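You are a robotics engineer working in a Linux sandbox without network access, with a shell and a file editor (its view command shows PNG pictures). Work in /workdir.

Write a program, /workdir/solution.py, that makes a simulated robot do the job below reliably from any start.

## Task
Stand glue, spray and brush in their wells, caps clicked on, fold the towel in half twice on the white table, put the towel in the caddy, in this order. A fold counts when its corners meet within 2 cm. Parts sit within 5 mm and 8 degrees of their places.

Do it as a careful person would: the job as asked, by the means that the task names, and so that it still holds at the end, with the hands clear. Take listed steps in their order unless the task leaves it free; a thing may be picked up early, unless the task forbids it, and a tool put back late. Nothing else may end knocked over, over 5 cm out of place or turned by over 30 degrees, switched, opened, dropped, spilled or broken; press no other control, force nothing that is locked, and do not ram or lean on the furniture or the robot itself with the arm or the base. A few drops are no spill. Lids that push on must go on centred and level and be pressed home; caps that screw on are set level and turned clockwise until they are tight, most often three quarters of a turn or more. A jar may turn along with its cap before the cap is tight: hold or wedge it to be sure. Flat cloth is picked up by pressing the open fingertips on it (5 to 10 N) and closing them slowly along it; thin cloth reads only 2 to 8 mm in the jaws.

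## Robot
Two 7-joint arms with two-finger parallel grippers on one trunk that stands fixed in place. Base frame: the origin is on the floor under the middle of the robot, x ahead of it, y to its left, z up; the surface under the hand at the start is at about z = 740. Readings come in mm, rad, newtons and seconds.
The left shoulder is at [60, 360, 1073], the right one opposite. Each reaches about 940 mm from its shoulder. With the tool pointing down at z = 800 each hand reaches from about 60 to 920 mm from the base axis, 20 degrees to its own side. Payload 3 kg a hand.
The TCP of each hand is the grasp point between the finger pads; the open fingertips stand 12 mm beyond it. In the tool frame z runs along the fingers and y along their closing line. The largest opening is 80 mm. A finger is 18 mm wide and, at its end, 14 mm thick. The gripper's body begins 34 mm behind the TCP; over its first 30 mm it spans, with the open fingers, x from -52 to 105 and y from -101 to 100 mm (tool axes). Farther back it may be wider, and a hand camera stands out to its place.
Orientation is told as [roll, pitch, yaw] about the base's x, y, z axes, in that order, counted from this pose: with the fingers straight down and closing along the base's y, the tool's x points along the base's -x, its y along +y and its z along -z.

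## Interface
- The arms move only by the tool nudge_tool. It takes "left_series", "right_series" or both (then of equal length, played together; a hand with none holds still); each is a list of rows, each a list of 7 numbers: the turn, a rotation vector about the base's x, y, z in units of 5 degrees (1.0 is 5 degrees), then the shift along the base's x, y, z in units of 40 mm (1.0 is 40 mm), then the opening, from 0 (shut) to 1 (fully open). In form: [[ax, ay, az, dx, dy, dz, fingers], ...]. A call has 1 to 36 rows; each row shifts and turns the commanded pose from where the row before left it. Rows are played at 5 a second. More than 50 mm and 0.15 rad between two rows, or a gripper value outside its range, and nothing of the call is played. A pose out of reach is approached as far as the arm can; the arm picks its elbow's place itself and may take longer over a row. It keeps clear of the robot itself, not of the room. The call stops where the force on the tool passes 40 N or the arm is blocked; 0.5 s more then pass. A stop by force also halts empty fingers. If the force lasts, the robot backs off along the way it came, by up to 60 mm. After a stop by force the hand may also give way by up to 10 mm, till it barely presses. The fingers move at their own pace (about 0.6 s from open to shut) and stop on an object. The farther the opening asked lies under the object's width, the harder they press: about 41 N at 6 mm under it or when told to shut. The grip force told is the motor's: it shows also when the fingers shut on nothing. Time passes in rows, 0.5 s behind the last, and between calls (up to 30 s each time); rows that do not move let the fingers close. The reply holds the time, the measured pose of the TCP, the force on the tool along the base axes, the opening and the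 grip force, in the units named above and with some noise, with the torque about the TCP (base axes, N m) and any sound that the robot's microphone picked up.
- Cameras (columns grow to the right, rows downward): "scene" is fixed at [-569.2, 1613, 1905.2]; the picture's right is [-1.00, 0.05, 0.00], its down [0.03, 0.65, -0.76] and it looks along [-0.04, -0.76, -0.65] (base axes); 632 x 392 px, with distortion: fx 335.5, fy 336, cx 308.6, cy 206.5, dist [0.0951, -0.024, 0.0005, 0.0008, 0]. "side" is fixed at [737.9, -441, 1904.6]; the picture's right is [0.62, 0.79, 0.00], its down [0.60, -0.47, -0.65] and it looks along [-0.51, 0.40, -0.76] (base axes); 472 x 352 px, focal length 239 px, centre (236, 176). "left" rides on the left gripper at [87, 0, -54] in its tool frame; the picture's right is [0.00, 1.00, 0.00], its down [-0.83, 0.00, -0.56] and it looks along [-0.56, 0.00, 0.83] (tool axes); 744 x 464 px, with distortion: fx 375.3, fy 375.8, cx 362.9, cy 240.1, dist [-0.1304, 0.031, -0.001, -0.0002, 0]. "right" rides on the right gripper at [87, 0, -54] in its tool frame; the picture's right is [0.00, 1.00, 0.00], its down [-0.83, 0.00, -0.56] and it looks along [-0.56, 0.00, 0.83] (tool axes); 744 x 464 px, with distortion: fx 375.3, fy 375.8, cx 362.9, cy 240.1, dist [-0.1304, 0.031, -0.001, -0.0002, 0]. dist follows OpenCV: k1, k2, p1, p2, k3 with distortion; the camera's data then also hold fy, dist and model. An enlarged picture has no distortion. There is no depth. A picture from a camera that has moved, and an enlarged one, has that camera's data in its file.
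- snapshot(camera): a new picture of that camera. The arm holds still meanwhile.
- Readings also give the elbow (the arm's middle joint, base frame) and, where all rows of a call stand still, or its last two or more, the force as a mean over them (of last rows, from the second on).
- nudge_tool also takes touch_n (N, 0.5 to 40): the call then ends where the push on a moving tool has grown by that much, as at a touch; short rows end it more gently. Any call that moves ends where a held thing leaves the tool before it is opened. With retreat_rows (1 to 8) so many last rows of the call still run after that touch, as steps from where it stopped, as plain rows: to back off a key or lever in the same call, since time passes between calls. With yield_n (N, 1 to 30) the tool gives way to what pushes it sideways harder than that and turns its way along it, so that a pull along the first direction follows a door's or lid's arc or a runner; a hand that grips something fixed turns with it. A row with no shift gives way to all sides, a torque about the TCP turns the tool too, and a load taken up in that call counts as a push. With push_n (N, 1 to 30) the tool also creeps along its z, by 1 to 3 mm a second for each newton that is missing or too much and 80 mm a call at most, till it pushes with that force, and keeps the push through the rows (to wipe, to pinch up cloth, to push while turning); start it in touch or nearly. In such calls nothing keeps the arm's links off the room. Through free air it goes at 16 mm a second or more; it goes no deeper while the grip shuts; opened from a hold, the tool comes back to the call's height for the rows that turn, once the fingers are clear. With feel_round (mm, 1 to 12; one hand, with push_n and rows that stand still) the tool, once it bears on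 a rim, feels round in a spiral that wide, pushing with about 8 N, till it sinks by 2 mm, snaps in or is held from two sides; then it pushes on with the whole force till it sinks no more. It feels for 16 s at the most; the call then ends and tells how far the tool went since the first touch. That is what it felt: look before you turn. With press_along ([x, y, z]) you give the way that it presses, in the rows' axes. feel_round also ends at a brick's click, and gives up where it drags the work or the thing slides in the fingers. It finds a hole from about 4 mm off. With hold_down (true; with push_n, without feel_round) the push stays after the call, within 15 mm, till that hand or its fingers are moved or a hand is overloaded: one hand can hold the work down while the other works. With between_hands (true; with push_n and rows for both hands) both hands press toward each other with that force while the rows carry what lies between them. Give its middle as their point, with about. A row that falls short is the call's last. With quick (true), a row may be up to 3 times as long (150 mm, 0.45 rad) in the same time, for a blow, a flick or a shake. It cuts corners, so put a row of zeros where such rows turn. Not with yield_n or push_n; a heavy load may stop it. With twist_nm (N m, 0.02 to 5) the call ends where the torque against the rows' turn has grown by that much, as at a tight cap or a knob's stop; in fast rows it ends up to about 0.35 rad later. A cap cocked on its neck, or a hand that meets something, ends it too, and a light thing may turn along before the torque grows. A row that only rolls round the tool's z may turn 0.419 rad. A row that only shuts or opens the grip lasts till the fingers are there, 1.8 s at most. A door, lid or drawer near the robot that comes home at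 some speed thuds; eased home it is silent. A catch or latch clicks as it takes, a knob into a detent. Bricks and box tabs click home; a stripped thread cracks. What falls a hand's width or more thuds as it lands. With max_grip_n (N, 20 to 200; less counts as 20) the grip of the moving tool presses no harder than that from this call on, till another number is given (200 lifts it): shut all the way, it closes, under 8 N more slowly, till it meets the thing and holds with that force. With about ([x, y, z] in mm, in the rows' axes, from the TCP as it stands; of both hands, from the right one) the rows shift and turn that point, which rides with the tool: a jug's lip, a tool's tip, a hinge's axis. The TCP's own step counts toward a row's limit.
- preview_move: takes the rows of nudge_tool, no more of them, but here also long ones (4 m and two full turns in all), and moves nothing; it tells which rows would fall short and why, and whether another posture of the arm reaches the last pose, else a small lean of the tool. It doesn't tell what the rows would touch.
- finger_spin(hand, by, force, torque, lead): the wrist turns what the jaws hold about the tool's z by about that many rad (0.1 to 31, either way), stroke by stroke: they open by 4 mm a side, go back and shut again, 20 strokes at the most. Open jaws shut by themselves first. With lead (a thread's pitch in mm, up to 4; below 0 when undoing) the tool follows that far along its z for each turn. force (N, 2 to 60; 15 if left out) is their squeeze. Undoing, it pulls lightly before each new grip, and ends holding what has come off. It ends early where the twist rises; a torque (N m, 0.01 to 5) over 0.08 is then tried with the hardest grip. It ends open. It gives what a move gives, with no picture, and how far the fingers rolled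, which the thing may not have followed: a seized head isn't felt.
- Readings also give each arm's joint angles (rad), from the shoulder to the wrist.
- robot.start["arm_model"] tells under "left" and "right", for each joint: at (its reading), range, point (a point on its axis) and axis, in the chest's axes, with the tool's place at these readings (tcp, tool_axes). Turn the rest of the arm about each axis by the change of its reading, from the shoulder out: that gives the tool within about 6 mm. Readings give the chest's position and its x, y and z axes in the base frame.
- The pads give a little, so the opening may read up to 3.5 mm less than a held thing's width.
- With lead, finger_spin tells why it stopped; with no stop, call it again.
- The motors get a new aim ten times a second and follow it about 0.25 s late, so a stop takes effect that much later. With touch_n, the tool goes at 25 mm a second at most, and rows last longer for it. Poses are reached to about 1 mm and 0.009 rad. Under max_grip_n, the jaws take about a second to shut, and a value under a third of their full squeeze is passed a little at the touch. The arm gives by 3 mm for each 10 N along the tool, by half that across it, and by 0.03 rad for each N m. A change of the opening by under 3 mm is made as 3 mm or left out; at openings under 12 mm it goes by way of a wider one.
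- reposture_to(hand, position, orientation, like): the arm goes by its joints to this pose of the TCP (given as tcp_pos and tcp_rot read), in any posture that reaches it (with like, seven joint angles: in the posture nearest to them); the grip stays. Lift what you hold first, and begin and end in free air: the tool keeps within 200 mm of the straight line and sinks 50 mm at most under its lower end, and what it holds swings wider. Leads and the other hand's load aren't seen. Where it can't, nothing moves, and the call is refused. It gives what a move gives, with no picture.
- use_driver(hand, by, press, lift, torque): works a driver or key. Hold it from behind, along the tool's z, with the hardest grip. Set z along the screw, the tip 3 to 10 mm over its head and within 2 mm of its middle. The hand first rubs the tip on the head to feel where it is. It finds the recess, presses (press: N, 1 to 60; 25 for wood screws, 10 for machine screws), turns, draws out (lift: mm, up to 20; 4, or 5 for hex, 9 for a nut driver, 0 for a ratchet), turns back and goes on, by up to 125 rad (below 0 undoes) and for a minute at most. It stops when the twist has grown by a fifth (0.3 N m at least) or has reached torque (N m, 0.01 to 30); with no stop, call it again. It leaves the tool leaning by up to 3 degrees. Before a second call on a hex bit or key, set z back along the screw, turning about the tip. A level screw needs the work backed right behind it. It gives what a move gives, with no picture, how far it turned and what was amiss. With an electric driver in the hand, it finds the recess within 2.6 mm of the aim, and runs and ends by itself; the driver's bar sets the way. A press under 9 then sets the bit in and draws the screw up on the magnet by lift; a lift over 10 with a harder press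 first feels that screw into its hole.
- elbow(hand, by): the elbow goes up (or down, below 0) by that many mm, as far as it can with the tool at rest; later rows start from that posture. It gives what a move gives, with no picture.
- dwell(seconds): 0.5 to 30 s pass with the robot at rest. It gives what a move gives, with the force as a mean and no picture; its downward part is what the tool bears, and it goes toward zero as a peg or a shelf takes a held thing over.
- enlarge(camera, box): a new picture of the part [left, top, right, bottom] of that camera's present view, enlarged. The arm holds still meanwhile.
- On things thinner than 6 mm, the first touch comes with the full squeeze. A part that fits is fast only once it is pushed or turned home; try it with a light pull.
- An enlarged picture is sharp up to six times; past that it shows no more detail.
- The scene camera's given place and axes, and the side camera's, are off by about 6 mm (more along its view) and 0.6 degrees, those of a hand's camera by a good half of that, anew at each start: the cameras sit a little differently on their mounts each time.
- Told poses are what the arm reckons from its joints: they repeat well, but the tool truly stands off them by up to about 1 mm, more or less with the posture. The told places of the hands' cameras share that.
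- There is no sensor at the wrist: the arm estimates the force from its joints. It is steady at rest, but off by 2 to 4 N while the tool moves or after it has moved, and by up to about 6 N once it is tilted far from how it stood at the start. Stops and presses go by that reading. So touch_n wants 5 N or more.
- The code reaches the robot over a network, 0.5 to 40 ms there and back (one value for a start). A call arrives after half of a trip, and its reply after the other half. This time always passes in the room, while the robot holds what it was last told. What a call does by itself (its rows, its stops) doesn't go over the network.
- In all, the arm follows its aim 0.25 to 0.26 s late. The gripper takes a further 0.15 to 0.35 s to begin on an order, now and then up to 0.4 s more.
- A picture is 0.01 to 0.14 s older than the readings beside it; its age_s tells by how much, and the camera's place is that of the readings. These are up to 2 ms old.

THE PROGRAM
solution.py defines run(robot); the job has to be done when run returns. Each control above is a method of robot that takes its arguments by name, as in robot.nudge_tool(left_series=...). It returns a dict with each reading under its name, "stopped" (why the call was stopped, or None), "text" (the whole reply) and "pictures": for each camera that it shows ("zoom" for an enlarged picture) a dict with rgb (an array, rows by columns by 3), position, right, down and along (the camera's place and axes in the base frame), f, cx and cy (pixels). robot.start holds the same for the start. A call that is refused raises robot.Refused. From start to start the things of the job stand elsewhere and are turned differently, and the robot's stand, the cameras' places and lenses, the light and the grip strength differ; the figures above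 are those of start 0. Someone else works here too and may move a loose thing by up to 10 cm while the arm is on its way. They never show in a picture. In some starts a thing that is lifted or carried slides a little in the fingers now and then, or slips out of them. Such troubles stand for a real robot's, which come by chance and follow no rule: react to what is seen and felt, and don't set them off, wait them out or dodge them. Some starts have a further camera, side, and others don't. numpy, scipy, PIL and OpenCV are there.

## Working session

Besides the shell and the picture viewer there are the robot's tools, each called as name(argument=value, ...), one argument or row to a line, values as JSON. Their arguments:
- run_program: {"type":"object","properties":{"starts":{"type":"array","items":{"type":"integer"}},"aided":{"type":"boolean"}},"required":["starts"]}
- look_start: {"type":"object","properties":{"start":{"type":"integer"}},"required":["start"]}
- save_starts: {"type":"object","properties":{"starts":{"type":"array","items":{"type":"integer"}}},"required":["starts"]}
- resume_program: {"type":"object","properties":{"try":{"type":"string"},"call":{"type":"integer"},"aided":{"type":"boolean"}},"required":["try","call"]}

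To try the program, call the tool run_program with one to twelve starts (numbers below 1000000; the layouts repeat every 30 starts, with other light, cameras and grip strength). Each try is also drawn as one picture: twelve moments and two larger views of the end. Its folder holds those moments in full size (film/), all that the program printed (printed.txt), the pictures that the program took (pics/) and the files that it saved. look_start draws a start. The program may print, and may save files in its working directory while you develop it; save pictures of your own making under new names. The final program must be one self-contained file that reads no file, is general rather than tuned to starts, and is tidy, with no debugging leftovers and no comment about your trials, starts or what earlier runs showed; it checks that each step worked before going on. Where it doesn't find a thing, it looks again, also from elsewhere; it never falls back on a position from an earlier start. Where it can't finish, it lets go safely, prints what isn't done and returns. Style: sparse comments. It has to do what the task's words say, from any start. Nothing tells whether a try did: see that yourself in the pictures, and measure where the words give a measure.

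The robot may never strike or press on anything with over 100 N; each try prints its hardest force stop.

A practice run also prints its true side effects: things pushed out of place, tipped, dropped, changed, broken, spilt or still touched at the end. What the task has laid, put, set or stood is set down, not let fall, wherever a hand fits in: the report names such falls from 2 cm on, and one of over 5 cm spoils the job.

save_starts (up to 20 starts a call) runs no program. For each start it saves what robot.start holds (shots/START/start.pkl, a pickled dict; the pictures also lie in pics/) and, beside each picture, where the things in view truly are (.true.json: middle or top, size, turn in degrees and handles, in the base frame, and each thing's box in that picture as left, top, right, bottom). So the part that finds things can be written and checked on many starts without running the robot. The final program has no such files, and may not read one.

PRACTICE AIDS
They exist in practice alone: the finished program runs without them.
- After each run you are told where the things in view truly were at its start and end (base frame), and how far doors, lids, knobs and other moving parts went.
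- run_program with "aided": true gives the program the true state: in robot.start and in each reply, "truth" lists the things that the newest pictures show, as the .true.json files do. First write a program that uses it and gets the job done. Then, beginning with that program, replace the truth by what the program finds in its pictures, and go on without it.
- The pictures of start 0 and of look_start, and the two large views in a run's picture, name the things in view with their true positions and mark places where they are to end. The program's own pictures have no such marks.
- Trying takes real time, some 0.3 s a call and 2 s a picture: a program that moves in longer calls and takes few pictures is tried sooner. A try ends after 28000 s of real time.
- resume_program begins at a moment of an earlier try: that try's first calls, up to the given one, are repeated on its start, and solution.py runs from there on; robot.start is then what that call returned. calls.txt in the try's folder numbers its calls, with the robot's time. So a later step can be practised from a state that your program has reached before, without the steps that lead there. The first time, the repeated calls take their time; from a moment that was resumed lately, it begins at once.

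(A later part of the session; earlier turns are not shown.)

```bash
cd /workdir; cat src/a_base.py src/b_view.py
```

```text
"""Stow glue, spray and brush in the caddy, fold the towel twice and lay it in the tray."""
import itertools
import math
import re

import cv2
import numpy as np
from scipy import ndimage
from scipy.optimize import least_squares
from scipy.spatial.transform import Rotation

HANDS = ("left", "right")
SIDE = {"left": 1.0, "right": -1.0}
OTHER = {"left": "right", "right": "left"}
DOWN = np.diag([-1.0, 1.0, -1.0])
UP = np.array([0.0, 0.0, 1.0])
TABLE = 740.0
TIP = 12.0
FULL = 80.0
LENS = np.array([87.0, 0.0, -54.0])


class Failed(Exception):
    """A step that could not be brought about."""


# ---------------------------------------------------------------- geometry

def vec(*v):
    return np.array(v, float)


def norm(v):
    return float(np.linalg.norm(v))


def unit(v):
    return np.asarray(v, float) / max(norm(v), 1e-9)


def at(p, z):
    return vec(p[0], p[1], z)


def heading(v):
    return math.degrees(math.atan2(v[1], v[0]))


def toward(degrees):
    return vec(math.cos(math.radians(degrees)), math.sin(math.radians(degrees)), 0)


def wrap(degrees, period=360.0):
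    return (degrees + period / 2) % period - period / 2


def turn(axis, degrees):
    return Rotation.from_rotvec(unit(axis) * degrees, degrees=True).as_matrix()


def tool(yaw=0.0, tilt=0.0, roll=0.0):
    """Tool axes; a positive tilt swings the fingers toward the camera's side."""
    return Rotation.from_euler("xyz", [roll, tilt, yaw], degrees=True).as_matrix() @ DOWN


def twist(a, b):
    return Rotation.from_matrix(b @ a.T).as_rotvec()


def spun(rotvec):
    return Rotation.from_rotvec(rotvec).as_matrix()


def shoulder(h):
    return vec(60, 360 * SIDE[h], 1073)


def angles(h, p, axes):
    """Yaw, tilt and roll of a tool, the yaw counted within the range of that hand's wrist."""
    roll, tilt, yaw = Rotation.from_matrix(axes @ DOWN).as_euler("xyz", degrees=True)
    middle = heading(p - shoulder(h)) - 45 * SIDE[h]
    return vec(middle + wrap(yaw - middle), tilt, roll)


def sweep(h, start, end):
    """Poses that lead from one pose to another the way round that the wrist allows."""
    a, b = angles(h, *start), angles(h, *end)
    count = max(1, math.ceil(max(abs(b - a)) / 40))
    return [(start[0] + f * (end[0] - start[0]), tool(*(a + f * (b - a)))) for f in np.linspace(0, 1, count + 1)[1:]]


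def climb(score, start, steps, rounds):
    """Pattern search for the best score; the steps are halved after each round."""
    best, top = vec(*start), score(vec(*start))
    for moves in (np.diag(steps) / 2 ** k for k in range(rounds)):
        for _ in range(12):
            value, trial = max(((score(best + m), best + m) for m in (*moves, *-moves)), key=lambda t: t[0])
            if value <= top:
                break
            top, best = value, trial
    return best, top


# ---------------------------------------------------------------- motion

class Rig:
    """Absolute, straight moves on top of the robot's relative rows."""

    def __init__(self, robot):
        self.robot = robot
        self.read = robot.start
        self.aim, self.clicks = {}, 0
        self.jaw = {h: min(FULL, self.width(h)) for h in HANDS}
        self.mount = {h: np.zeros(6) for h in HANDS}
        for h in HANDS:
            self.sync(h)

    def pos(self, h):
        return vec(*self.read[h + "_tcp_pos"])

    def axes(self, h):
        return Rotation.from_euler("xyz", self.read[h + "_tcp_rot"]).as_matrix() @ DOWN

    def width(self, h):
        return float(self.read[h + "_gripper_width"])

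    def force(self, h):
        return vec(*self.read[h + "_wrist_force"])

    def joints(self, h):
        return vec(*self.read[h + "_joint angles"])

    def sync(self, h):
        self.aim[h] = (self.pos(h), self.axes(h))

    def call(self, name, **args):
        reply = getattr(self.robot, name)(**args)
        if "left_tcp_pos" in reply:
            self.read = reply
        self.clicks += len(re.findall("heard:.*(?:snap|click)", reply["text"]))
        return reply

    def rows(self, legs, speed, spin):
        """Rows for legs of the form {hand: (position, axes, opening)}; None keeps a value."""
        hands = [h for h in HANDS if any(h in leg for leg in legs)]
        state = {h: (*self.aim[h], self.jaw[h]) for h in hands}
        rows = {h: [] for h in hands}
        for leg in legs:
            count, goal = leg.get("rows", 1), {}
            for h in hands:
                wish = (*leg.get(h, ()), None, None, None)
                goal[h] = tuple(old if new is None else new for old, new in zip(state[h], wish))
                count = max(count, math.ceil(norm(goal[h][0] - state[h][0]) * 5 / leg.get("speed", speed) - 1e-6),
                            math.ceil(norm(twist(state[h][1], goal[h][1])) / spin - 1e-6))
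            for h in hands:
                step = [*np.degrees(twist(state[h][1], goal[h][1])) / (5 * count),
                        *(goal[h][0] - state[h][0]) / (40 * count)]
                jaws = np.linspace(state[h][2], goal[h][2], count + 1)[1:] if leg.get("slow") else [goal[h][2]] * count
                rows[h] += [[*map(float, step), float(np.clip(j / FULL, 0, 1))] for j in jaws]
            state = goal
        return rows

    def play(self, legs, speed=230.0, spin=0.145, **options):
        """Runs the legs; returns why they were stopped, or None."""
        rows = self.rows(legs, speed, spin)
        total = len(next(iter(rows.values())))
        size = math.ceil(total / math.ceil(total / 36))
        for first in range(0, total, size):
            part = {h: r[first:first + size] for h, r in rows.items()}
            reply = self.call("nudge_tool", **{h + "_series": r for h, r in part.items()}, **options)
            for h, r in part.items():
                p, axes = self.aim[h]
                for row in r:
                    p = p + 40 * vec(*row[3:6])
                    axes = Rotation.from_rotvec(5 * vec(*row[:3]), degrees=True).as_matrix() @ axes
                self.aim[h] = (p, axes)
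                self.jaw[h] = FULL * (r[0] if reply["stopped"] else r[-1])[6]
                if reply["stopped"] or "push_n" in options or h + " hand out of reach" in reply["text"]:
                    self.sync(h)
            if reply["stopped"]:
                return reply["stopped"]
        return None

    def move(self, h, p=None, axes=None, jaw=None, **options):
        return self.play([{h: (p, axes, jaw)}], **options)

    def shift(self, h, by, **options):
        return self.move(h, self.aim[h][0] + by, **options)

    def grip(self, h, jaw, **options):
        self.play([{h: (None, None, jaw)}], **options)
        return self.width(h)

    def wait(self, seconds):
        self.call("dwell", seconds=seconds)

    def reaches(self, h, poses):
        rows, last = [], self.aim[h]
        for pose in poses:
            rows.append([*map(float, np.degrees(twist(last[1], pose[1])) / 5), *map(float, (pose[0] - last[0]) / 40), 1.0])
            last = pose
        try:
            return "every row is in reach" in self.call("preview_move", **{h + "_series": rows})["text"]
        except self.robot.Refused:
            return False

    def route(self, h, start, end, height):
        """Up to a height, across and down."""
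        over = [(at(p, max(p[2], height)), axes) for p, axes in (start, end)]
        poses = [over[0], *sweep(h, *over), end]
        return [b for a, b in zip([start, *poses], poses) if norm(a[0] - b[0]) + norm(twist(a[1], b[1])) > 1e-4] or [end]

    def travel(self, h, p, axes, jaw=None, height=910.0, **options):
        legs = [{h: pose} for pose in self.route(h, self.aim[h], (p, axes), height)]
        legs[min(1, len(legs) - 1)][h] += (jaw,)
        stop = self.play(legs, **options)
        if stop:
            self.shift(h, 30 * UP, speed=60)
            raise Failed(f"the {h} hand was stopped on its way: {stop}")

    def park(self, h):
        self.travel(h, vec(330, 560 * SIDE[h], 1020), tool(), FULL)

    def look(self, h):
        view = View(self.call("snapshot", camera=h)["pictures"][h]).mount(self.mount[h])
        view.mask_fingers(self.pos(h), self.axes(h), self.width(h))
        return view


# ---------------------------------------------------------------- pictures

class View:
    """A picture with its camera model."""

    def __init__(self, picture):
        self.rgb = np.ascontiguousarray(picture["rgb"][..., :3], dtype=np.uint8)
        self.told = (vec(*picture["position"]),
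                     Rotation.from_matrix(np.array([picture[k] for k in ("right", "down", "along")]).T).as_matrix())
        self.eye, self.axes = self.told
        self.lens = np.array([[picture["f"], 0, picture["cx"]], [0, picture.get("fy", picture["f"]), picture["cy"]], [0, 0, 1]])
        self.dist = vec(*picture.get("dist", [0] * 5))
        self.open = np.ones(self.rgb.shape[:2], bool)
        self.image = balanced(self.rgb)
        self.tones = tones(self.image)

    def mask_fingers(self, p, axes, opening):
        gap = max(opening / 2 - 2.5, 0)
        (left, v), (right, _) = self.project(p + np.array([[11, -gap, 13], [11, gap, 13]]) @ axes.T).astype(int)
        self.open[max(v - 4, 0):, :left + 1] = self.open[max(v - 4, 0):, right:] = False

    def mount(self, error):
        """Applies a mounting error: a shift and a small turn in the camera's own axes."""
        eye, axes = self.told
        self.eye = eye + axes @ error[:3]
        self.axes = axes @ Rotation.from_rotvec(error[3:6]).as_matrix()
        return self

    def project(self, points):
        q = (np.asarray(points, float) - self.eye) @ self.axes
        depth = np.maximum(q[..., 2], 1e-3)
        x, y = np.clip(q[..., 0] / depth, -2, 2), np.clip(q[..., 1] / depth, -2, 2)
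        k1, k2, p1, p2, k3 = self.dist
        r = x * x + y * y
        gain = 1 + r * (k1 + r * (k2 + r * k3))
        u = x * gain + 2 * p1 * x * y + p2 * (r + 2 * x * x)
        v = y * gain + p1 * (r + 2 * y * y) + 2 * p2 * x * y
        return np.stack([self.lens[0, 0] * u + self.lens[0, 2], self.lens[1, 1] * v + self.lens[1, 2]], -1)

    def rays(self, pixels):
        pixels = np.asarray(pixels, float).reshape(-1, 1, 2)
        flat = cv2.undistortPointsIter(pixels, self.lens, self.dist, None, None, (cv2.TERM_CRITERIA_COUNT, 20, 0))
        return np.c_[flat.reshape(-1, 2), np.ones(len(flat))] @ self.axes.T

    def on_level(self, pixels, z):
        rays = self.rays(pixels)
        return self.eye + rays * ((z - self.eye[2]) / rays[:, 2:])

    def sample(self, image, points, outside=0):
        uv = self.project(points).astype(np.float32)
        return cv2.remap(image, uv[..., 0], uv[..., 1], cv2.INTER_LINEAR, borderValue=outside)

    def edges(self, pixels, normals, reach, hidden=None, rising=False):
        """The sharpest edge near each pixel along its normal, and whether there is one."""
        steps = np.arange(-reach - 2, reach + 2.01, 0.25)
        grid = (pixels[:, None] + normals[:, None] * steps[:, None]).astype(np.float32)
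        profile = cv2.remap(np.sqrt(self.image), grid[..., 0], grid[..., 1], cv2.INTER_CUBIC)
        slope = 4 * ndimage.gaussian_filter1d(profile, 3, axis=1, order=1)[:, 8:-8]
        sharp = slope.sum(2) / 3 ** 0.5 if rising else np.linalg.norm(slope, axis=2)
        best = sharp.argmax(1)
        clear = (self.open if hidden is None else self.open & ~hidden).astype(np.uint8)
        seen = cv2.remap(clear, grid[..., 0], grid[..., 1], cv2.INTER_NEAREST).all(1)
        found = seen & (best > 0) & (best < sharp.shape[1] - 1) & (sharp.max(1) > 0.025)
        return pixels + normals * steps[8:-8][best][:, None], found, seen


class Chart:
    """A level grid on the table: rows run along x, columns along y."""

    def __init__(self, low, high, cell):
        self.low, self.cell = vec(*low[:2]), cell
        self.x, self.y = np.meshgrid(np.arange(low[0], high[0], cell), np.arange(low[1], high[1], cell), indexing="ij")

    def points(self, z):
        return np.dstack([self.x, self.y, np.full(self.x.shape, z)])

    def place(self, contour):
        return self.low + self.cell * np.asarray(contour, float).reshape(-1, 2)[:, ::-1]

    def index(self, places):
        return np.round((np.asarray(places)[..., :2] - self.low) / self.cell).astype(int)


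def balanced(rgb):
    """The picture with its bright, dull parts (the table) made neutral grey of level 1."""
    image = rgb.astype(np.float32)
    top, low = image.max(2), image.min(2)
    dull = (top - low < 0.3 * top) & (top < 250)
    if dull.sum() < 500:
        return image / 160
    bright = dull & (top >= np.percentile(top[dull], 55))
    return image / np.median(image[bright], axis=0)


def tones(image):
    """Masks of the colours that matter."""
    r, g, b = np.moveaxis(cv2.GaussianBlur(image, (0, 0), 0.7), -1, 0) + 0.01
    top, low = np.maximum.reduce([r, g, b]), np.minimum.reduce([r, g, b])
    return {
        "blue": (b > 1.45 * r) & (b > 1.2 * g) & (g > 1.1 * r),
        "purple": (r > 1.06 * g) & (b > 1.35 * g) & (b > 1.1 * r),
        "green": (g > 1.5 * r) & (g > 0.95 * b),
        "red": (r > 1.9 * g) & (r > 1.6 * b) & (g < 1.2 * b),
        "yellow": (g > 1.3 * b) & (g > 0.55 * r) & (g < 1.1 * r),
        "orange": (b < 0.62 * r) & (g < 0.74 * r) & (g - b > 0.05 * r),
        "white": (low > 0.72 * top) & (top > 0.3),
    }


def blobs(mask, least):
    count, labels, stats, _ = cv2.connectedComponentsWithStats(mask.astype(np.uint8), connectivity=4)
    order = sorted(range(1, count), key=lambda k: -stats[k, cv2.CC_STAT_AREA])
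    return [labels == k for k in order if stats[k, cv2.CC_STAT_AREA] >= least]


def outline(mask):
    contours, _ = cv2.findContours(mask.astype(np.uint8), cv2.RETR_EXTERNAL, cv2.CHAIN_APPROX_NONE)
    return max(contours, key=len).reshape(-1, 2)
```

```bash
cd /workdir; cat src/c_things.py
```

```text
# ---------------------------------------------------------------- the caddy

FLOOR, RIM, BLOCK = 744.0, 762.0, 772.0
WELLS = {"glue": (-70.0, 143.0, 13.5), "spray": (0.0, 143.0, 17.0), "brush": (70.0, 143.0, 10.4)}


def caddy_edges():
    """Points on the caddy's upper edges, their dark-to-bright normals, and which belong to wells."""
    rays = np.array([toward(a) for a in range(0, 360, 9)])
    points = [vec(x, y, BLOCK) + r * rays for x, y, r in WELLS.values()]
    normals = [rays] * 3
    sides = [((-100, 170, BLOCK), (100, 170, BLOCK), 90, 30), ((-100, -110, RIM), (100, -110, RIM), -90, 20)]
    for x, out in ((110, 0), (-110, 180)):
        sides += [((x, 112, BLOCK), (x, 164, BLOCK), out, 10), ((x, -100, RIM), (x, 90, RIM), out, 20)]
    for a, b, out, count in sides:
        points.append(np.linspace(a, b, count))
        normals.append(np.tile(toward(out), (count, 1)))
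    points = np.vstack(points)
    return points, np.vstack(normals), np.arange(len(points)) < 3 * len(rays)


class Caddy:
    """The caddy at x, y (the middle of its tray) and yaw; a fourth value lifts it."""

    POINTS, NORMALS, IN_WELL = caddy_edges()

    def __init__(self, pose):
        self.pose = vec(*pose[:3])
        self.origin, self.axes = vec(pose[0], pose[1], pose[3] if len(pose) > 3 else 0), turn(UP, pose[2])
        self.points, self.normals = self.place(self.POINTS), self.NORMALS @ self.axes.T

    def place(self, local):
        return np.asarray(local, float) @ self.axes.T + self.origin

    def well(self, name):
        return self.place((*WELLS[name][:2], FLOOR))

    def level(self, points, margin=0.0):
        """Height of the caddy or the table under the points."""
        x, y, _ = np.moveaxis((points - self.origin) @ self.axes, -1, 0)
        inside = (abs(x) < 110 + margin) & (abs(y - 30) < 140 + margin)
        return np.select([~inside, y > 106 - margin, np.maximum(abs(x), abs(y)) > 104 - margin], [TABLE, BLOCK, RIM], FLOOR)

    def contrast(self, view, light, gap):
        rise = [view.sample(light, (self.points + d * self.normals)[None], np.nan)[0] for d in (-gap, gap)]
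        return float(np.nan_to_num(np.clip(rise[1] - rise[0], -0.2, 0.7)).mean())

    def snapped(self, view):
        """The pose nearby that suits this picture best, as a first guess for its edges."""
        light = np.where(view.open, np.log(view.image.mean(2) + 0.05), np.nan).astype(np.float32)
        pose = vec(*self.pose, 0)
        for gap, steps in ((8, (4, 4, 2, 4)), (4, (2, 2, 1, 4)), (1.5, (1, 1, 0.5, 2))):
            pose, value = climb(lambda q: Caddy(q).contrast(view, light, gap), pose, steps, 2)
        return Caddy(pose), value

    def observe(self, view, reach, hidden=None):
        pixels = view.project(self.points)
        along = view.project(self.points + np.cross(UP, self.normals)) - pixels
        normals = along[:, ::-1] * (1, -1) / (np.linalg.norm(along, axis=1, keepdims=True) + 1e-9)
        normals *= np.sign(np.sum(normals * (view.project(self.points + self.normals) - pixels), 1))[:, None]
        edges, found, seen = view.edges(pixels, normals, reach, hidden, rising=True)
        skyline = self.IN_WELL | (np.sum((view.eye - self.points) * self.normals, 1) < 0)
        return edges, normals, found & skyline, seen & skyline

    def misfit(self, view, observed):
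        edges, normals, found, _ = observed
        return np.sum((view.project(self.points) - edges) * normals, 1)[found]

    def refined(self, view):
        """The caddy as this picture has it, or None if it isn't about here."""
        caddy = self.snapped(view)[0]
        for reach in (5, 3, 2):
            observed = caddy.observe(view, reach)
            fit = least_squares(lambda q: np.r_[Caddy(q).misfit(view, observed), 0.05 * (q - caddy.pose)], caddy.pose,
                                loss="cauchy", f_scale=0.2 * reach)
            caddy = Caddy(fit.x)
        good = np.sum(abs(caddy.misfit(view, observed)) < 1.2)
        return caddy if good > max(25, 0.3 * observed[3].sum()) else None

    def centred(self, view, name, hidden):
        """The caddy shifted so that one well fits a close picture, or None if the well isn't there."""
        caddy, own = self, np.arange(len(self.points)) // 40 == list(WELLS).index(name)
        for reach in (8, 4, 2):
            edges, normals, found, seen = caddy.observe(view, reach, hidden)
            observed = edges, normals, found & own, seen
            fit = least_squares(lambda d: np.r_[Caddy(caddy.pose + (*d, 0)).misfit(view, observed), 0.3 * d], (0.0, 0.0),
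                                loss="soft_l1", f_scale=0.2 * reach)
            caddy = Caddy(caddy.pose + (*fit.x, 0))
        good = np.sum(abs(caddy.misfit(view, observed)) < 1.2)
        log('  well', good, np.sum(seen & own), (caddy.pose - self.pose).round(1))
        return caddy if good >= max(10, 0.6 * np.sum(seen & own)) else None


def find_caddy(view):
    chart = Chart((100, -700), (950, 800), 2.0)
    blue = view.sample((view.tones["blue"] & view.open).astype(np.uint8), chart.points(RIM))
    for blob in blobs(cv2.morphologyEx(blue, cv2.MORPH_CLOSE, np.ones((5, 5))), 4000)[:2]:
        middle, _, angle = cv2.minAreaRect(chart.place(outline(blob)).astype(np.float32))
        guesses = [Caddy((*(middle - 30 * toward(yaw + 90)[:2]), yaw)) for yaw in angle + np.arange(0, 360, 90)]
        caddy, value = max((guess.snapped(view) for guess in guesses), key=lambda t: t[1])
        if value > 0.3:
            return caddy
    return None


def calibrate(views, caddy):
    """The mounting error of a hand's camera and the caddy's pose from several views of it, or None."""
    mount, posture = vec(2.2, 2.2, 3.5, 0.0035, 0.0035, 0.0035), vec(0.5, 0.5, 0.5, 0.0015, 0.0015, 0.0015)
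    guesses = [caddy.snapped(view)[0] for view in views]
    q = np.r_[guesses[0].pose, np.zeros(6 + 6 * len(views))]
    for reach in (4, 3, 2):
        observed = [guess.observe(view, reach) for guess, view in zip(guesses, views)]

        def misfit(z):
            model, slack = Caddy(z[:3]), z[9:].reshape(-1, 6)
            return np.concatenate([model.misfit(view.mount(z[3:9] * mount + own * posture), seen)
                                   for view, own, seen in zip(views, slack, observed)])

        q = least_squares(lambda z: np.r_[np.arcsinh(misfit(z) / 0.3) * 0.5, z[3:]], q).x
        errors = misfit(q)
        guesses = [Caddy(q[:3])] * len(views)
    if np.sum(abs(errors) < 1.0) < 0.65 * sum(seen[3].sum() for seen in observed):
        return None
    return q[3:9] * mount, guesses[0]


# ---------------------------------------------------------------- loose things

def drum(radius, low, high):
    return np.array([at(radius * toward(a), z) for z in (low, high) for a in range(0, 360, 10)])


def slab(width, depth, low, high):
    return np.array(list(itertools.product((-width / 2, width / 2), (-depth / 2, depth / 2), (low, high))), float)


# Convex parts stacked along z from the foot; the longest one gives a thing its colour.
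PARTS = {
    "glue": [("white", drum(13, 1.4, 8.2)), ("purple", drum(13.35, 8.2, 61.5)), ("white", drum(13, 61.5, 64)),
             ("white", drum(10.6, 64, 77)), ("white", drum(9, 77, 83.5))],
    "spray": [("white", drum(16.5, 1.4, 8)), ("green", drum(16.85, 8, 65.4)), ("white", drum(16.5, 65.4, 70)),
              ("white", drum(13.5, 70, 81.4)), ("white", drum(7, 81.4, 96))],
    "brush": [("red", slab(15, 15.2, 0, 75)), ("red", slab(15.2, 29.6, 75, 86.7)), ("yellow", slab(11.5, 26.5, 86.7, 103))],
    "glue cap": [("purple", drum(13, 0, 26.8))],
    "spray cap": [("green", drum(16.4, 0, 32))],
}
SHOULDERS = {"glue": 64.0, "spray": 70.0}


class Thing:
    """A loose thing with its foot at p; the third of its axes runs up through it."""

    def __init__(self, name, p, axes=None, parts=None):
        self.name, self.p, self.axes = name, p, np.eye(3) if axes is None else axes
        self.parts = parts or PARTS[name]
        self.colour, body = max(self.parts, key=lambda part: np.ptp(part[1][:, 2]))
        self.radius, self.middle = body[:, 1].max(), body[:, 2].mean()
        self.height = self.parts[-1][1][:, 2].max()

    def place(self, local):
        return np.asarray(local, float) @ self.axes.T + self.p

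    def lean(self):
        return math.degrees(math.acos(np.clip(self.axes[2, 2], -1, 1)))

    def moved(self, by, pivot):
        spin = spun(by[3:])
        return Thing(self.name, pivot + by[:3] + spin @ (self.p - pivot), spin @ self.axes, self.parts)

    def carried(self, start, end):
        """Where it is once the hand that holds it has gone from one pose to another."""
        return self.moved(np.r_[end[0] - start[0], twist(start[1], end[1])], start[0])

    def discs(self):
        """Level discs (x, y, top, radius) that cover it from above."""
        rows = []
        for _, corners in self.parts:
            radius = np.hypot(corners[:, 0], corners[:, 1]).max()
            for z in np.linspace(corners[:, 2].min(), corners[:, 2].max(), 2 + int(np.ptp(corners[:, 2]) / 8)):
                rows.append([*self.place((0, 0, z)) + UP * radius * math.sin(math.radians(self.lean())), radius])
        return np.array(rows)

    def hulls(self, view):
        """Colour, corners and their pixels for each part's outline, from the farthest part to the nearest."""
        eye = (view.eye - self.p) @ self.axes[:, 2]
        hulls = []
        for colour, corners in sorted(self.parts, key=lambda part: -max(part[1][:, 2].min() - eye, eye - part[1][:, 2].max())):
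            pixels = view.project(self.place(corners))
            keep = cv2.convexHull(pixels.astype(np.float32), returnPoints=False)[:, 0]
            hulls.append((colour, corners[keep], pixels[keep]))
        return hulls

    def paint(self, view, hulls=None):
        """Each pixel's part, counted from 1 in the order of the hulls."""
        canvas = np.zeros(view.open.shape, np.uint8)
        for k, (_, _, pixels) in enumerate(hulls or self.hulls(view)):
            cv2.fillConvexPoly(canvas, np.round(16 * pixels).astype(np.int32), k + 1, shift=4)
        return canvas

    def match(self, view, hidden):
        """How many pixels speak for this pose, less those against it, and how many could."""
        hulls = self.hulls(view)
        canvas = self.paint(view, hulls)
        u, v, w, h = cv2.boundingRect(canvas)
        box = np.s_[v:v + h, u:u + w]
        canvas = canvas[box] * (view.open[box] & ~hidden[box])
        score = most = 0.0
        # A glossy label loses its colour when it is seen along its length.
        facing = norm(np.cross(unit(view.eye - self.place((0, 0, self.middle))), self.axes[:, 2]))
        sure = np.clip(2.5 * facing - 0.6, 0.1, 1) if self.name in ("glue", "spray") else 1.0
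        for k, (colour, _, _) in enumerate(hulls):
            hits = view.tones[colour][box][canvas == k + 1]
            gain, loss = {"white": (0.5, 0.7), "yellow": (1.0, 0.3)}.get(colour, (1.0, sure))
            score += gain * hits.sum() - loss * (~hits).sum()
            most += gain * (hits.sum() + min(loss / gain, 1) * (~hits).sum())
        return score, most

    def contour(self, view):
        """Own points, pixels and outward normals along the visible borders between colours."""
        hulls = self.hulls(view)
        canvas = self.paint(view, hulls)
        colours = np.array([""] + [hull[0] for hull in hulls])
        points, normals = [], []
        for k, (colour, corners, pixels) in enumerate(hulls):
            for a, b, pa, pb in zip(corners, np.roll(corners, -1, 0), pixels, np.roll(pixels, -1, 0)):
                count = max(1, round(norm(pb - pa) / 4))
                normal = unit((pb - pa)[::-1] * (1, -1))
                normal *= np.sign(normal @ (pa - pixels.mean(0)))
                for f in (np.arange(count) + 0.5) / count:
                    inner, outer = (np.round(pa + f * (pb - pa) + d * normal).astype(int)[::-1] for d in (-1.5, 2))
                    if all((0 <= i).all() and (i < canvas.shape).all() for i in (inner, outer)):
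                        beside = canvas[tuple(outer)]
                        if canvas[tuple(inner)] == k + 1 and beside <= k and colours[beside] != colour:
                            points.append(a + f * (b - a))
                            normals.append(normal)
        return np.reshape(points, (-1, 3)), np.reshape(normals, (-1, 2))

    def refined(self, view, moves, pivot, hidden=None, span=(-1, 200)):
        """The pose that fits the edges within a span of its height; each of the moves is a likely shift and turn."""
        q = np.zeros(len(moves))
        for reach in (5, 3, 2):
            now = self.moved(q @ moves, pivot)
            points, normals = now.contour(view)
            within = (points[:, 2] > span[0]) & (points[:, 2] < span[1])
            if within.sum() < 8:
                break
            points, normals = points[within], normals[within]
            edges, found, _ = view.edges(view.project(now.place(points)), normals, reach, hidden)
            weight = 2 * math.sqrt(15 / max(found.sum(), 15))

            def misfit(z):
                pixels = view.project(self.moved(z @ moves, pivot).place(points))
                return np.r_[weight * np.arcsinh(np.sum((pixels - edges) * normals, 1)[found]), z]

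            q = least_squares(misfit, q).x
        return self.moved(q @ moves, pivot)


def agreement(thing, views, hidden):
    score, most = np.sum([thing.match(view, mask) for view, mask in zip(views, hidden)], 0)
    return score / max(most, 150)


def covered(view, things):
    mask = np.zeros(view.open.shape, np.uint8)
    for thing in things:
        mask |= thing.paint(view)
    return cv2.dilate(mask, np.ones((5, 5))) > 0


def stowed(name, caddy, capped=False, yaw=0.0):
    """What shows of a thing that stands in its well."""
    parts = [(colour, np.maximum(corners, (-99, -99, BLOCK - FLOOR))) for colour, corners in PARTS[name]
             if corners[:, 2].max() > BLOCK - FLOOR and not (capped and corners[:, 2].max() > SHOULDERS[name])]
    if capped:
        parts += [(colour, corners + SHOULDERS[name] * UP) for colour, corners in PARTS[name + " cap"]]
    return Thing(name, caddy.well(name), turn(UP, yaw), parts)


def resting(name, caddy, q):
    """A thing whose coloured middle is over q: upright, or lying with its top toward q[2]."""
    thing = Thing(name, at(q, 0))
    ground = float(caddy.level(thing.p))
    if len(q) == 2:
        sunk = name in WELLS and any(norm(at(caddy.well(w), 0) - thing.p) < 6 for w in WELLS)
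        return Thing(name, at(q, FLOOR if sunk else ground))
    along = toward(q[2])
    ground = TABLE if ground == TABLE else FLOOR
    return Thing(name, at(q, ground + thing.radius) - thing.middle * along,
                 np.column_stack([UP, np.cross(along, UP), along]))


def find_thing(name, views, caddy, others):
    """The resting pose that suits the views best, or None."""
    hidden = [covered(view, others) for view in views]
    model = Thing(name, np.zeros(3))

    def score(q):
        thing = resting(name, caddy, q)
        return sum(thing.match(view, mask)[0] for view, mask in zip(views, hidden))

    starts = []
    for view, mask in zip(views, hidden):
        for blob in blobs(view.tones[model.colour] & view.open & ~mask, 120)[:6]:
            pixel = np.argwhere(blob).mean(0)[::-1]
            upright, flat = (view.on_level(pixel, FLOOR + z)[0, :2] for z in (model.middle, model.radius))
            if norm(flat - caddy.pose[:2]) < 450:
                along = max(range(0, 360, 15), key=lambda a: score([*flat, a]))
                for a in (along, along + 180):
                    starts.append(max(([*flat + d * toward(a)[:2], a] for d in range(-20, 21, 5)), key=score))
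                starts += [upright] * (name != "brush")
    fits = [climb(score, q, (4, 4, 10)[:len(q)], 3) for q in sorted(starts, key=score)[-6:]]
    if not fits:
        return None
    q, _ = max(fits, key=lambda fit: fit[1] * (1.04 if len(fit[0]) == 2 else 1))
    thing = resting(name, caddy, q)
    return thing if agreement(thing, views, hidden) > 0.45 else None
```

```bash
cd /workdir; cat src/d_stow.py; cat dev/dbg.py dev/mk.sh dev/e13.py dev/sm.py dev/lg.sh dev/lib.py
```

```text
# ---------------------------------------------------------------- glue, spray, brush and caps

ORDER = ("glue", "spray", "brush", "glue cap", "spray cap")
GRIP_HEIGHT = {"glue": 55.0, "spray": 66.0, "brush": 62.0, "glue cap": 21.0, "spray cap": 26.0}


def hand_points(opening):
    """Points on the skin of the fingers, gripper, camera and wrist, in the tool's axes."""
    near = opening / 2
    boxes = [(-32, 32, -101, 101, -105, -34), (-53, -30, -19, 19, -82, -43), (30, 105, -22, 22, -80, -40), (-50, 50, -50, 50, -260, -105)]
    for s in (-1, 1):
        boxes += [(-9, 9, s * near, s * (near + 14), -10, TIP), (-11, 11, s * near, s * (near + 27), -34, -10)]
    points = []
    for box in boxes:
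        lines = [np.linspace(a, b, 2 + int(abs(b - a) / 14)) for a, b in zip(box[::2], box[1::2])]
        grid = np.stack(np.meshgrid(*lines, indexing="ij"), -1)
        skin = np.ones(grid.shape[:3], bool)
        skin[1:-1, 1:-1, 1:-1] = False
        points.append(grid[skin])
    return np.vstack(points)


class Stower:
    def __init__(self, rig):
        self.rig, self.caddy, self.hand = rig, None, "left"
        self.done, self.loose, self.calibrated = set(), {}, set()

    # ------------------------------------------------------------ looking

    def use(self, h):
        if h != self.hand:
            self.rig.park(self.hand)
            self.hand = h
        if h not in self.calibrated:
            self.calibrate()

    def vantages(self, target, wishes):
        """Pictures of a place, for each wish (yaw, tilt, distance) from as near that yaw as the arm allows."""
        rig, h, views, used = self.rig, self.hand, [], []
        for yaw, tilt, distance in wishes:
            for change in (0, -30, 30, -60, 60, -90, -120, 90):
                axes = tool(SIDE[h] * (yaw + change), tilt)
                p = target - distance * axes @ vec(-0.45, 0, 0.89) - axes @ LENS
                fresh = all(abs(yaw + change - a) > 50 or tilt != b for a, b in used)
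                if fresh and 300 < norm((p - shoulder(h))[:2]) < 760 and rig.reaches(h, rig.route(h, rig.aim[h], (p, axes), 910)):
                    rig.travel(h, p, axes, FULL)
                    views.append(rig.look(h))
                    used.append((yaw + change, tilt))
                    break
        return views

    def seek_caddy(self):
        rig, h = self.rig, self.hand
        for x, y in ((470, 180), (540, 380), (500, -50), (620, 200), (400, 450), (500, -300)):
            for view in self.vantages(vec(x, y, TABLE), [(0, 28, 500)]):
                self.caddy = find_caddy(view)
                if self.caddy:
                    return
        raise Failed("the caddy was not found")

    def calibrate(self):
        for _ in range(3):
            if not self.caddy:
                self.seek_caddy()
            views = self.vantages(self.caddy.place((0, 40, FLOOR)), [(0, 28, 330), (0, 0, 320), (-90, 0, 320)])
            result = calibrate(views, self.caddy) if len(views) > 1 else None
            if result:
                self.rig.mount[self.hand], self.caddy = result
                self.calibrated.add(self.hand)
                return
            self.caddy = None
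        raise Failed("the caddy could not be measured")

    def standing(self):
        return {name: stowed(name, self.caddy, name + " cap" in self.done) for name in WELLS if name in self.done}

    def survey(self, attempt=0):
        """Finds the caddy again, checks what is stowed and finds what is loose."""
        for _ in range(3):
            yaw = -40 * (attempt % 3)
            views = self.vantages(self.caddy.place((0, 40, BLOCK)), [(yaw, 0, 330 + 50 * attempt), (yaw - 75, 0, 330 + 50 * attempt)])
            fits = [self.caddy.refined(view) for view in views]
            if fits and all(fits) and norm(fits[0].pose[:2] - fits[-1].pose[:2]) < 5:
                break
            self.seek_caddy()
        else:
            raise Failed("the caddy could not be measured")
        self.caddy = Caddy(np.mean([fit.pose for fit in fits], 0))
        blank = [np.zeros_like(view.open) for view in views]
        for name in WELLS:
            yaws = range(0, 180, 15) if name == "brush" else [0]
            options = {(): 0.35, (name,): max(agreement(stowed(name, self.caddy, False, yaw), views, blank) for yaw in yaws)}
            if name in SHOULDERS:
                options[name, name + " cap"] = agreement(stowed(name, self.caddy, True), views, blank)
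            log('  stowed?', name, np.round(list(options.values()), 2))
            self.done = self.done - {name, name + " cap"} | set(max(options, key=options.get))
        self.loose = {}
        for name in ORDER:
            if name not in self.done:
                thing = find_thing(name, views, self.caddy, self.others())
                if thing:
                    self.loose[name] = thing
                log('  found', name, thing and (thing.place((0, 0, thing.height / 2)).round(1), round(thing.lean())))

    def others(self, but=None):
        return [thing for name, thing in (self.standing() | self.loose).items() if name != but]

    # ------------------------------------------------------------ planning

    def headroom(self, points, things, margin=3.0):
        """How far the points stay above the table, the caddy and the things."""
        points = points[points[:, 2] < 900]
        if not len(points):
            return 50.0
        under = self.caddy.level(points, margin)
        if things:
            discs = np.vstack([thing.discs() for thing in things])
            over = np.linalg.norm(points[:, None, :2] - discs[:, :2], axis=2) < discs[:, 3] + margin + 5
            under = np.maximum(under, (over * discs[:, 2]).max(1))
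        return float((points[:, 2] - under).min())

    def room(self, pose, opening, things, margin=3.0):
        return self.headroom(pose[0] + hand_points(opening) @ pose[1].T, things, margin)

    def grasp(self, thing, axes):
        """The hand's place for a grip on the thing with these axes."""
        p = thing.place((0, 0, GRIP_HEIGHT[thing.name]))
        if thing.lean() > 45:
            lowest = (hand_points(0)[:, 2] > -11) * (hand_points(0) @ axes[2])
            rise = max(0, thing.p[2] - thing.radius + 2 - lowest.min() - p[2])
            p = p - axes[:, 2] * rise / -axes[2, 2]
        return p, axes

    def goal(self, name):
        """Where the thing's foot ends, and how far above that it first meets something."""
        if name in WELLS:
            return self.caddy.well(name), BLOCK - FLOOR
        bottle = self.standing()[name.split()[0]]
        return bottle.place((0, 0, SHOULDERS[bottle.name])), bottle.height - SHOULDERS[bottle.name]

    def options(self, thing, h):
        """Grips and the hand's poses at the goal, the most promising first."""
        foot, _ = self.goal(thing.name)
        jaw = 2 * thing.radius + 18
        things = self.others(thing.name)
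        easy = [heading(p - shoulder(h)) - 20 * SIDE[h] for p in (thing.p, foot)]
        lying = thing.lean() > 45
        if lying:
            grips = [(0.3 * (15 + tilt), tool(heading(thing.axes[:, 2]) + 180, tilt)) for tilt in (-15, -8)]
        else:
            grips = [(abs(a) / 60, tool(easy[0] + a)) for a in range(-105, 106, 15)]
        found = []
        for cost, axes in grips:
            pick = self.grasp(thing, axes)
            rooms = [self.room(pick, jaw, things, margin) for margin in (2, 9)]
            if rooms[0] < 1:
                continue
            cost += 2 * (rooms[1] < 1)
            yaw, tilt, _ = angles(h, *pick)
            for a in range(-180, 180, 15) if lying else range(-105, 106, 15):
                end = tool(easy[1] + a, tilt + 90 * lying)
                place = (foot + end @ axes.T @ (pick[0] - thing.p), end)
                strain = abs(wrap(easy[1] + a - heading(foot - shoulder(h)))) if lying else abs(a)
                if not lying or strain < 125:
                    found.append((cost + (abs(strain - 70) / 30 if lying else strain / 60 + abs(easy[1] + a - yaw) / 60), pick, place))
        things = [other for other in things if other.name != thing.name.split()[0]]
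        for strict in (True, False):
            for _, pick, place in sorted(found, key=lambda option: option[0]):
                if (self.room(place, jaw, things, 9) > 5) == strict and self.room(place, jaw, things) > 2:
                    yield pick, place

    def plan(self, thing):
        rig = self.rig
        for h in (self.hand, OTHER[self.hand]):
            for pick, place in itertools.islice(self.options(thing, h), 14):
                poses = rig.route(h, rig.aim[h], pick, 910) + rig.route(h, pick, place, 910)
                if rig.reaches(h, poses):
                    return h, pick, place
        raise Failed(f"no way to take the {thing.name} to its place")

    # ------------------------------------------------------------ handling

    def pose(self):
        return self.rig.pos(self.hand), self.rig.axes(self.hand)

    def take(self, thing, pick):
        """Looks once more from just above, grips, and returns the thing as it is held."""
        rig, h, name = self.rig, self.hand, thing.name
        rise = thing.discs()[:, 2].max() + TIP + 22 - pick[0][2]
        rig.travel(h, pick[0] + max(rise, 50) * UP, pick[1], 2 * thing.radius + 18)
        view = rig.look(h)
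        hidden = covered(view, self.others(name))
        moves = np.diag([3, 3, 0, 0, 0, 0.05 * (thing.lean() > 45)])
        seen = thing.refined(view, moves, thing.place((0, 0, thing.middle)), hidden)
        log('  pre', name, (seen.p - thing.p).round(1), round(agreement(seen, [view], [hidden]), 2))
        if agreement(seen, [view], [hidden]) < 0.5:
            raise Failed(f"the {name} is no longer where it was seen")
        p, axes = self.grasp(seen, seen.axes @ thing.axes.T @ pick[1])
        rig.move(h, at(p, seen.discs()[:, 2].max() + TIP + 6), axes, speed=80)
        if rig.move(h, p + rig.aim[h][0] - rig.pos(h), touch_n=8):
            raise Failed(f"the fingers met something beside the {name}")
        rig.grip(h, 0)
        if not self.holds(seen):
            raise Failed(f"the fingers missed the {name}")
        view = rig.look(h)
        return self.by_foot(seen.refined(view, self.play_in_hand(3, 0.03, 0.008), self.pose()[0]), view)

    def holds(self, thing):
        return -4 < self.rig.width(self.hand) - 2 * thing.radius < 2.5

    def play_in_hand(self, level, upward, swing):
        """The shifts and turns that are likely for a thing between the pads."""
        axes = self.pose()[1]
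        moves = np.zeros((4, 6))
        moves[:3, :3] = 1.5 * axes[:, 1], level * unit(np.cross(axes[:, 1], UP)), upward * UP
        moves[3, 3:] = swing * axes[:, 1]
        return moves

    def by_foot(self, held, view):
        return held.refined(view, np.c_[held.axes[:, :2].T, np.zeros((2, 3))], held.p, span=(-1, 12))

    def gauge(self, held, view):
        """The held thing as it sits in the fingers now."""
        if not self.holds(held):
            raise Failed(f"the {held.name} slipped out")
        pivot, blank = self.pose()[0], np.zeros_like(view.open)
        moves = self.play_in_hand(1, 1, math.radians(1))[1:]
        sunk = BLOCK - held.p[2] + 15 if held.name in WELLS else -1

        def score(q):
            return held.moved(q @ moves, pivot).match(view, blank)[0] * (1 - 0.003 * (abs(q[0]) + abs(q[2])))

        start = max((vec(0, -d, 0) for d in range(0, 26, 2)), key=score)
        now = held.moved(climb(score, start, (2, 2, 4), 2)[0] @ moves, pivot)
        now = now.refined(view, self.play_in_hand(1, 3, 0.03), pivot, span=(sunk, 200))
        log('  gauge', (now.p - held.p).round(1), round(np.degrees(norm(twist(held.axes, now.axes))), 1), round(agreement(now, [view], [blank]), 2))
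        if norm(now.p - held.p) < 3 and norm(twist(held.axes, now.axes)) < 0.06:
            return held
        log('NOTE slid', (now.p - held.p).round(0), round(np.degrees(norm(twist(held.axes, now.axes)))))
        return self.by_foot(now, view) if sunk < 0 else now

    def carry(self, held, place):
        """Takes it, as low as is safe, to where the camera sees both it and its place."""
        rig, h = self.rig, self.hand
        start = self.pose()
        things = self.others(held.name)
        body = (held.place(np.vstack([corners for _, corners in held.parts])) - start[0]) @ start[1]
        skin = np.vstack([hand_points(2 * held.radius), body])
        p, axes = place[0] + (self.goal(held.name)[1] + 26) * UP, place[1]
        if axes[2, 2] > -0.7:
            p = max((p + d * axes[:, 1] - 65 * at(axes[:, 2], 0) for d in (-55, 55)),
                    key=lambda q: self.headroom(q + skin @ axes.T, things, 15))
        for height in np.arange(max(start[0][2] + 15, p[2]), 950, 10):
            poses = rig.route(h, start, (p, axes), height)
            steps = [(a[0] + f * (b[0] - a[0]), spun(f * twist(a[1], b[1])) @ a[1])
                     for a, b in zip(poses, poses[1:]) for f in np.linspace(0, 1, 7)]
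            if all(self.headroom(q + skin @ turned.T, things, 8) > 22 for q, turned in steps) and rig.reaches(h, poses):
                break
        rig.travel(h, p, axes, height=height, speed=130, spin=0.11)
        return held.carried(start, self.pose())

    def target(self, held, view):
        """Where the held thing's foot is to end, from a close picture."""
        name = held.name
        if name in WELLS:
            caddy = self.caddy.centred(view, name, covered(view, [held, *self.others(name)]))
            if caddy is None:
                caddy = self.caddy.refined(view) or find_caddy(view)
                log('NOTE no well', caddy and (caddy.pose - self.caddy.pose).round(1))
            self.caddy = caddy or self.caddy
            return self.caddy.well(name)
        bottle = self.standing()[name.split()[0]]
        hidden = covered(view, [held])
        seen = bottle.refined(view, np.diag([1.5, 1.5, 0, 0, 0, 0]), bottle.p, hidden, span=(55, 200))
        log('  bottle', (seen.p - bottle.p).round(1), round(agreement(seen, [view], [hidden]), 2))
        return seen.place((0, 0, SHOULDERS[bottle.name]))

    def steer(self, held, foot, gaps):
        """Brings the held thing upright over a place in steps, each making good the arm's lag."""
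        rig, h = self.rig, self.hand
        for k, gap in enumerate(gaps):
            start = self.pose()
            spin = spun(np.cross(held.axes[:, 2], UP))
            lag = at(rig.aim[h][0] - start[0], 0) * (k > 0)
            wish = foot + gap * UP + spin @ (start[0] - held.p) + lag
            far = norm(wish - start[0]) > 30
            stop = rig.move(h, wish, spin @ (rig.aim[h][1] if k else start[1]), **({"speed": 70} if far else {"touch_n": 9}))
            held = held.carried(start, self.pose())
            if stop:
                break
        log('  off', (held.p - foot).round(1), round(held.lean(), 1))
        return held

    def lower(self, held, foot, force):
        rig, h, start = self.rig, self.hand, self.pose()
        rig.shift(h, (foot[2] - held.p[2] - 0.3 * force) * UP, touch_n=force, speed=20 if force < 10 else 10)
        log('  left', round(held.carried(start, self.pose()).p[2] - foot[2], 1))
        return held.carried(start, self.pose())

    def seat(self, held):
        rig, h, name = self.rig, self.hand, held.name
        view = rig.look(h)
        held = self.gauge(held, view)
        tr(rig, name)
        foot, entry = self.target(held, view), self.goal(name)[1]
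        show(view, [held], self.caddy, 'hover')
        clicks = rig.clicks
        held = self.lower(self.steer(held, foot, (entry + 17, entry + 9, entry + 3)), foot, 9)
        if held.p[2] > foot[2] + 4 and rig.clicks == clicks:
            view = rig.look(h)
            held = self.gauge(held, view)
            show(view, [held], self.caddy, 'stuck')
            tr(rig, name)
        if held.p[2] > foot[2] + 6 and rig.clicks == clicks:
            start = self.pose()
            rig.play([{h: (), "rows": 10}], push_n=8, feel_round=4, press_along=[0, 0, -1])
            held = held.carried(start, self.pose())
            log('  left F', round(held.p[2] - foot[2], 1))
        for force in (14, 22, 30) if name not in WELLS else ():
            if rig.clicks == clicks:
                held = self.lower(held, foot, force)
        rig.play([{h: (None, None, 2 * held.radius + 12), "rows": 3, "slow": True}])
        rig.move(h, None, None, 2 * held.radius + 26 if name == "brush" else None)
        rig.move(h, at(rig.aim[h][0], 900), speed=100)

    def run(self):
        rig = self.rig
        rig.park("right")
        self.use("left")
        tries = dict.fromkeys(ORDER, 0)
        while True:
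            self.survey()
            name = next((name for name in ORDER if name not in self.done), None)
            if name is None:
                return
            tries[name] += 1
            if tries[name] > 3:
                raise Failed(f"the {name} could not be put in place")
            log('=== ', name)
            try:
                if name not in self.loose:
                    raise Failed(f"the {name} was not found")
                thing = self.loose[name]
                h, pick, place = self.plan(thing)
                log('  plan', h, angles(h, *pick).round(), angles(h, *place).round())
                self.use(h)
                self.seat(self.carry(self.take(thing, pick), place))
            except Failed as trouble:
                log('TROUBLE', trouble)
                tr(rig, name)
                rig.move(self.hand, None, None, min(FULL, rig.width(self.hand) + 25))
                rig.move(self.hand, at(rig.aim[self.hand][0], max(910, rig.aim[self.hand][0][2])), speed=100)

import time as _time, pickle as _pickle
def log(*a):
    with open('log.txt', 'a') as f: print(*a, file=f)
_call = Rig.call
_N = [0]
LAST = {}
def _dbg_call(self, name, **args):
    t = _time.time()
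    L = _call(self, name, **args)
    if name != 'preview_move': _N[0] += 1
    if L.get('truth'):
        LAST.update({t_['name'] + ('T' if 'top' in t_ else ''): t_ for t_ in L['truth']})
    s = '#%d %s w%.1f' % (_N[0], name, _time.time() - t)
    if 'time' in L:
        s += ' t%.1f' % L['time']
        for h in HANDS:
            if h + '_series' in args or args.get('hand') == h or name == 'dwell':
                s += ' | %s %s r%s F%s w%.1f g%.0f' % (h[0].upper(), L[h + '_tcp_pos'], np.round(np.degrees(L[h + '_tcp_rot'])).astype(int).tolist(), L[h + '_wrist_force'], L[h + '_gripper_width'], L[h + '_grip_force'])
        known = ('stops so far', 'time', 'left_', 'right_', 'chest', 'left joints allow', 'right joints allow')
        extra = [l for l in L['text'].split('\n') if not l.startswith(known)]
        if extra: s += ' !! ' + ' / '.join(extra)
    elif name == 'preview_move':
        s += ' ' + L['text']
    else:
        s += ' ' + str(args)
    log(s)
    return L
Rig.call = _dbg_call
def corners(rig, cam='scene', fresh=True):
    if fresh: rig.call('snapshot', camera=cam)
    t = LAST.get('towel')
    if t is None: return None
    log('   own', [[int(v) for v in c] for c in t['own_corners']], 'open', t.get('lies_open'), 'top', t.get('top_z'), {k: v for k, v in t.items() if k not in ('own_corners', 'lies_open', 'top_z', 'name', 'corners', 'centre')})
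    return np.array(t['own_corners'])
TN = {'glue': 'glue stick', 'spray': 'bed spray', 'brush': 'nozzle brush'}
def tr(g, name, fresh=True):
    if 'truth' not in g.robot.start: return
    if fresh: g.call('snapshot', camera='side' if 'side' in g.robot.start['pictures'] else 'scene')
    t = LAST.get(TN.get(name, name)); c = LAST.get('caddyT')
    if t and c: log('   TRUE', name, t['centre'], 'tilt', t.get('tilt'), 'yaw', t.get('yaw'), '| caddy', c['top'], c['yaw'])
def show(v, things, caddy, tag):
    k = 2; im = cv2.resize(v.rgb, None, fx=k, fy=k, interpolation=cv2.INTER_CUBIC)
    for t in things:
        if t is None: continue
        pts, _ = t.contour(v)
        for p in v.project(t.place(pts)): cv2.circle(im, (int((p[0] + .5) * k), int((p[1] + .5) * k)), 1, (255, 255, 0), -1)
    if caddy:
        for p in v.project(caddy.points): cv2.circle(im, (int((p[0] + .5) * k), int((p[1] + .5) * k)), 1, (0, 255, 0), -1)
    cv2.imwrite('dbg_%03d_%s.jpg' % (_N[0], tag), im[..., ::-1])
#!/bin/bash
cd /workdir; cat src/*.py dev/dbg.py dev/$1.py > solution.py; python3 -c "import ast;ast.parse(open('solution.py').read())"
def run(robot):
    g = Rig(robot)
    try: Stower(g).run()
    except Failed as e: log('FAILED', e); print('FAILED', e)
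import sys,glob,re
pre=sys.argv[1]
for d in sorted(glob.glob(f'/workdir/runs/{pre}_start*'),key=lambda d:int(d.split('start')[-1])):
    out=''
    for l in open(d+'/log.txt'):
        l=l.rstrip()
        if l.startswith('==='): out+='\n   '+l[4:].strip()+':'
        elif l.startswith('  plan'): out+=' '+re.sub(r'[\[\].]',' ',l[7:]).replace('left','L').replace('right','R')
        elif l.startswith('  left'): out+=' <'+l[7:]+'>'
        elif l.startswith(('TROUBLE','FAILED','NOTE')): out+=' '+l
        elif 'heard' in l: out+=' ('+re.search(r'heard: ([^/]*)',l).group(1).strip()+')'
        if 'passed its limit' in l or 'blocked' in l or 'out of reach' in l or 'left the' in l: out+=' !!'+l.split()[0]+l.split('!!')[-1][:90]
    print(d.split('/')[-1],re.sub(r'(?<=\S) +',' ',out))
#!/bin/bash
# lg.sh start [run]: compact log
cd /workdir; d=$(ls -d runs/${2}*_start$1 | tail -1); grep -v "snapshot\|every row is in reach" $d/log.txt | sed 's/nudge_tool //; s/ w[0-9.]* t/ t/; s/; the commanded pose.*//; s/the force on the tool changed by as much as was asked/TOUCH/; s/stopped in row//' | cut -c1-${W:-220}
import sys,pickle,json,glob,time
from PIL import Image
for f in ('a_base','b_view','c_things'): exec(open('/workdir/src/%s.py'%f).read())
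log=print
np.set_printoptions(precision=2,suppress=True,linewidth=170)
def loadview(png, jaw=80, mount=None):
    d=json.load(open(png[:-4]+'.json')); d['rgb']=np.array(Image.open(png).convert('RGB'))
    v=View(d)
    x=np.array([[0,1,0],[-0.83,0,-0.56],[-0.56,0,0.83]]).T; x=x/np.linalg.norm(x,axis=0)
    R=v.axes@x.T; p=v.eye-R@LENS
    if mount is not None: v.mount(mount)
    v.mask_fingers(p,R,jaw); v.tcp=(p,R)
    return v
def draw(v,things=(),caddy=None,k=2):
    im=cv2.resize(v.rgb,None,fx=k,fy=k,interpolation=cv2.INTER_CUBIC)
    for t in things:
        if t is None: continue
        pts,_=t.contour(v)
        for p in v.project(t.place(pts)): cv2.circle(im,(int((p[0]+.5)*k),int((p[1]+.5)*k)),1,(255,255,0),-1)
    if caddy:
        for p in v.project(caddy.points): cv2.circle(im,(int((p[0]+.5)*k),int((p[1]+.5)*k)),1,(0,255,0),-1)
    return im
COL={'blue':(0,0,160),'purple':(200,0,255),'green':(0,255,0),'red':(255,0,0),'yellow':(255,255,0),'orange':(255,128,0),'white':(200,200,200)}
def toneimg(v):
    im=np.zeros_like(v.rgb)
    for k,c in COL.items(): im[v.tones[k]]=c
    im[~v.open]//=3
    return im
```

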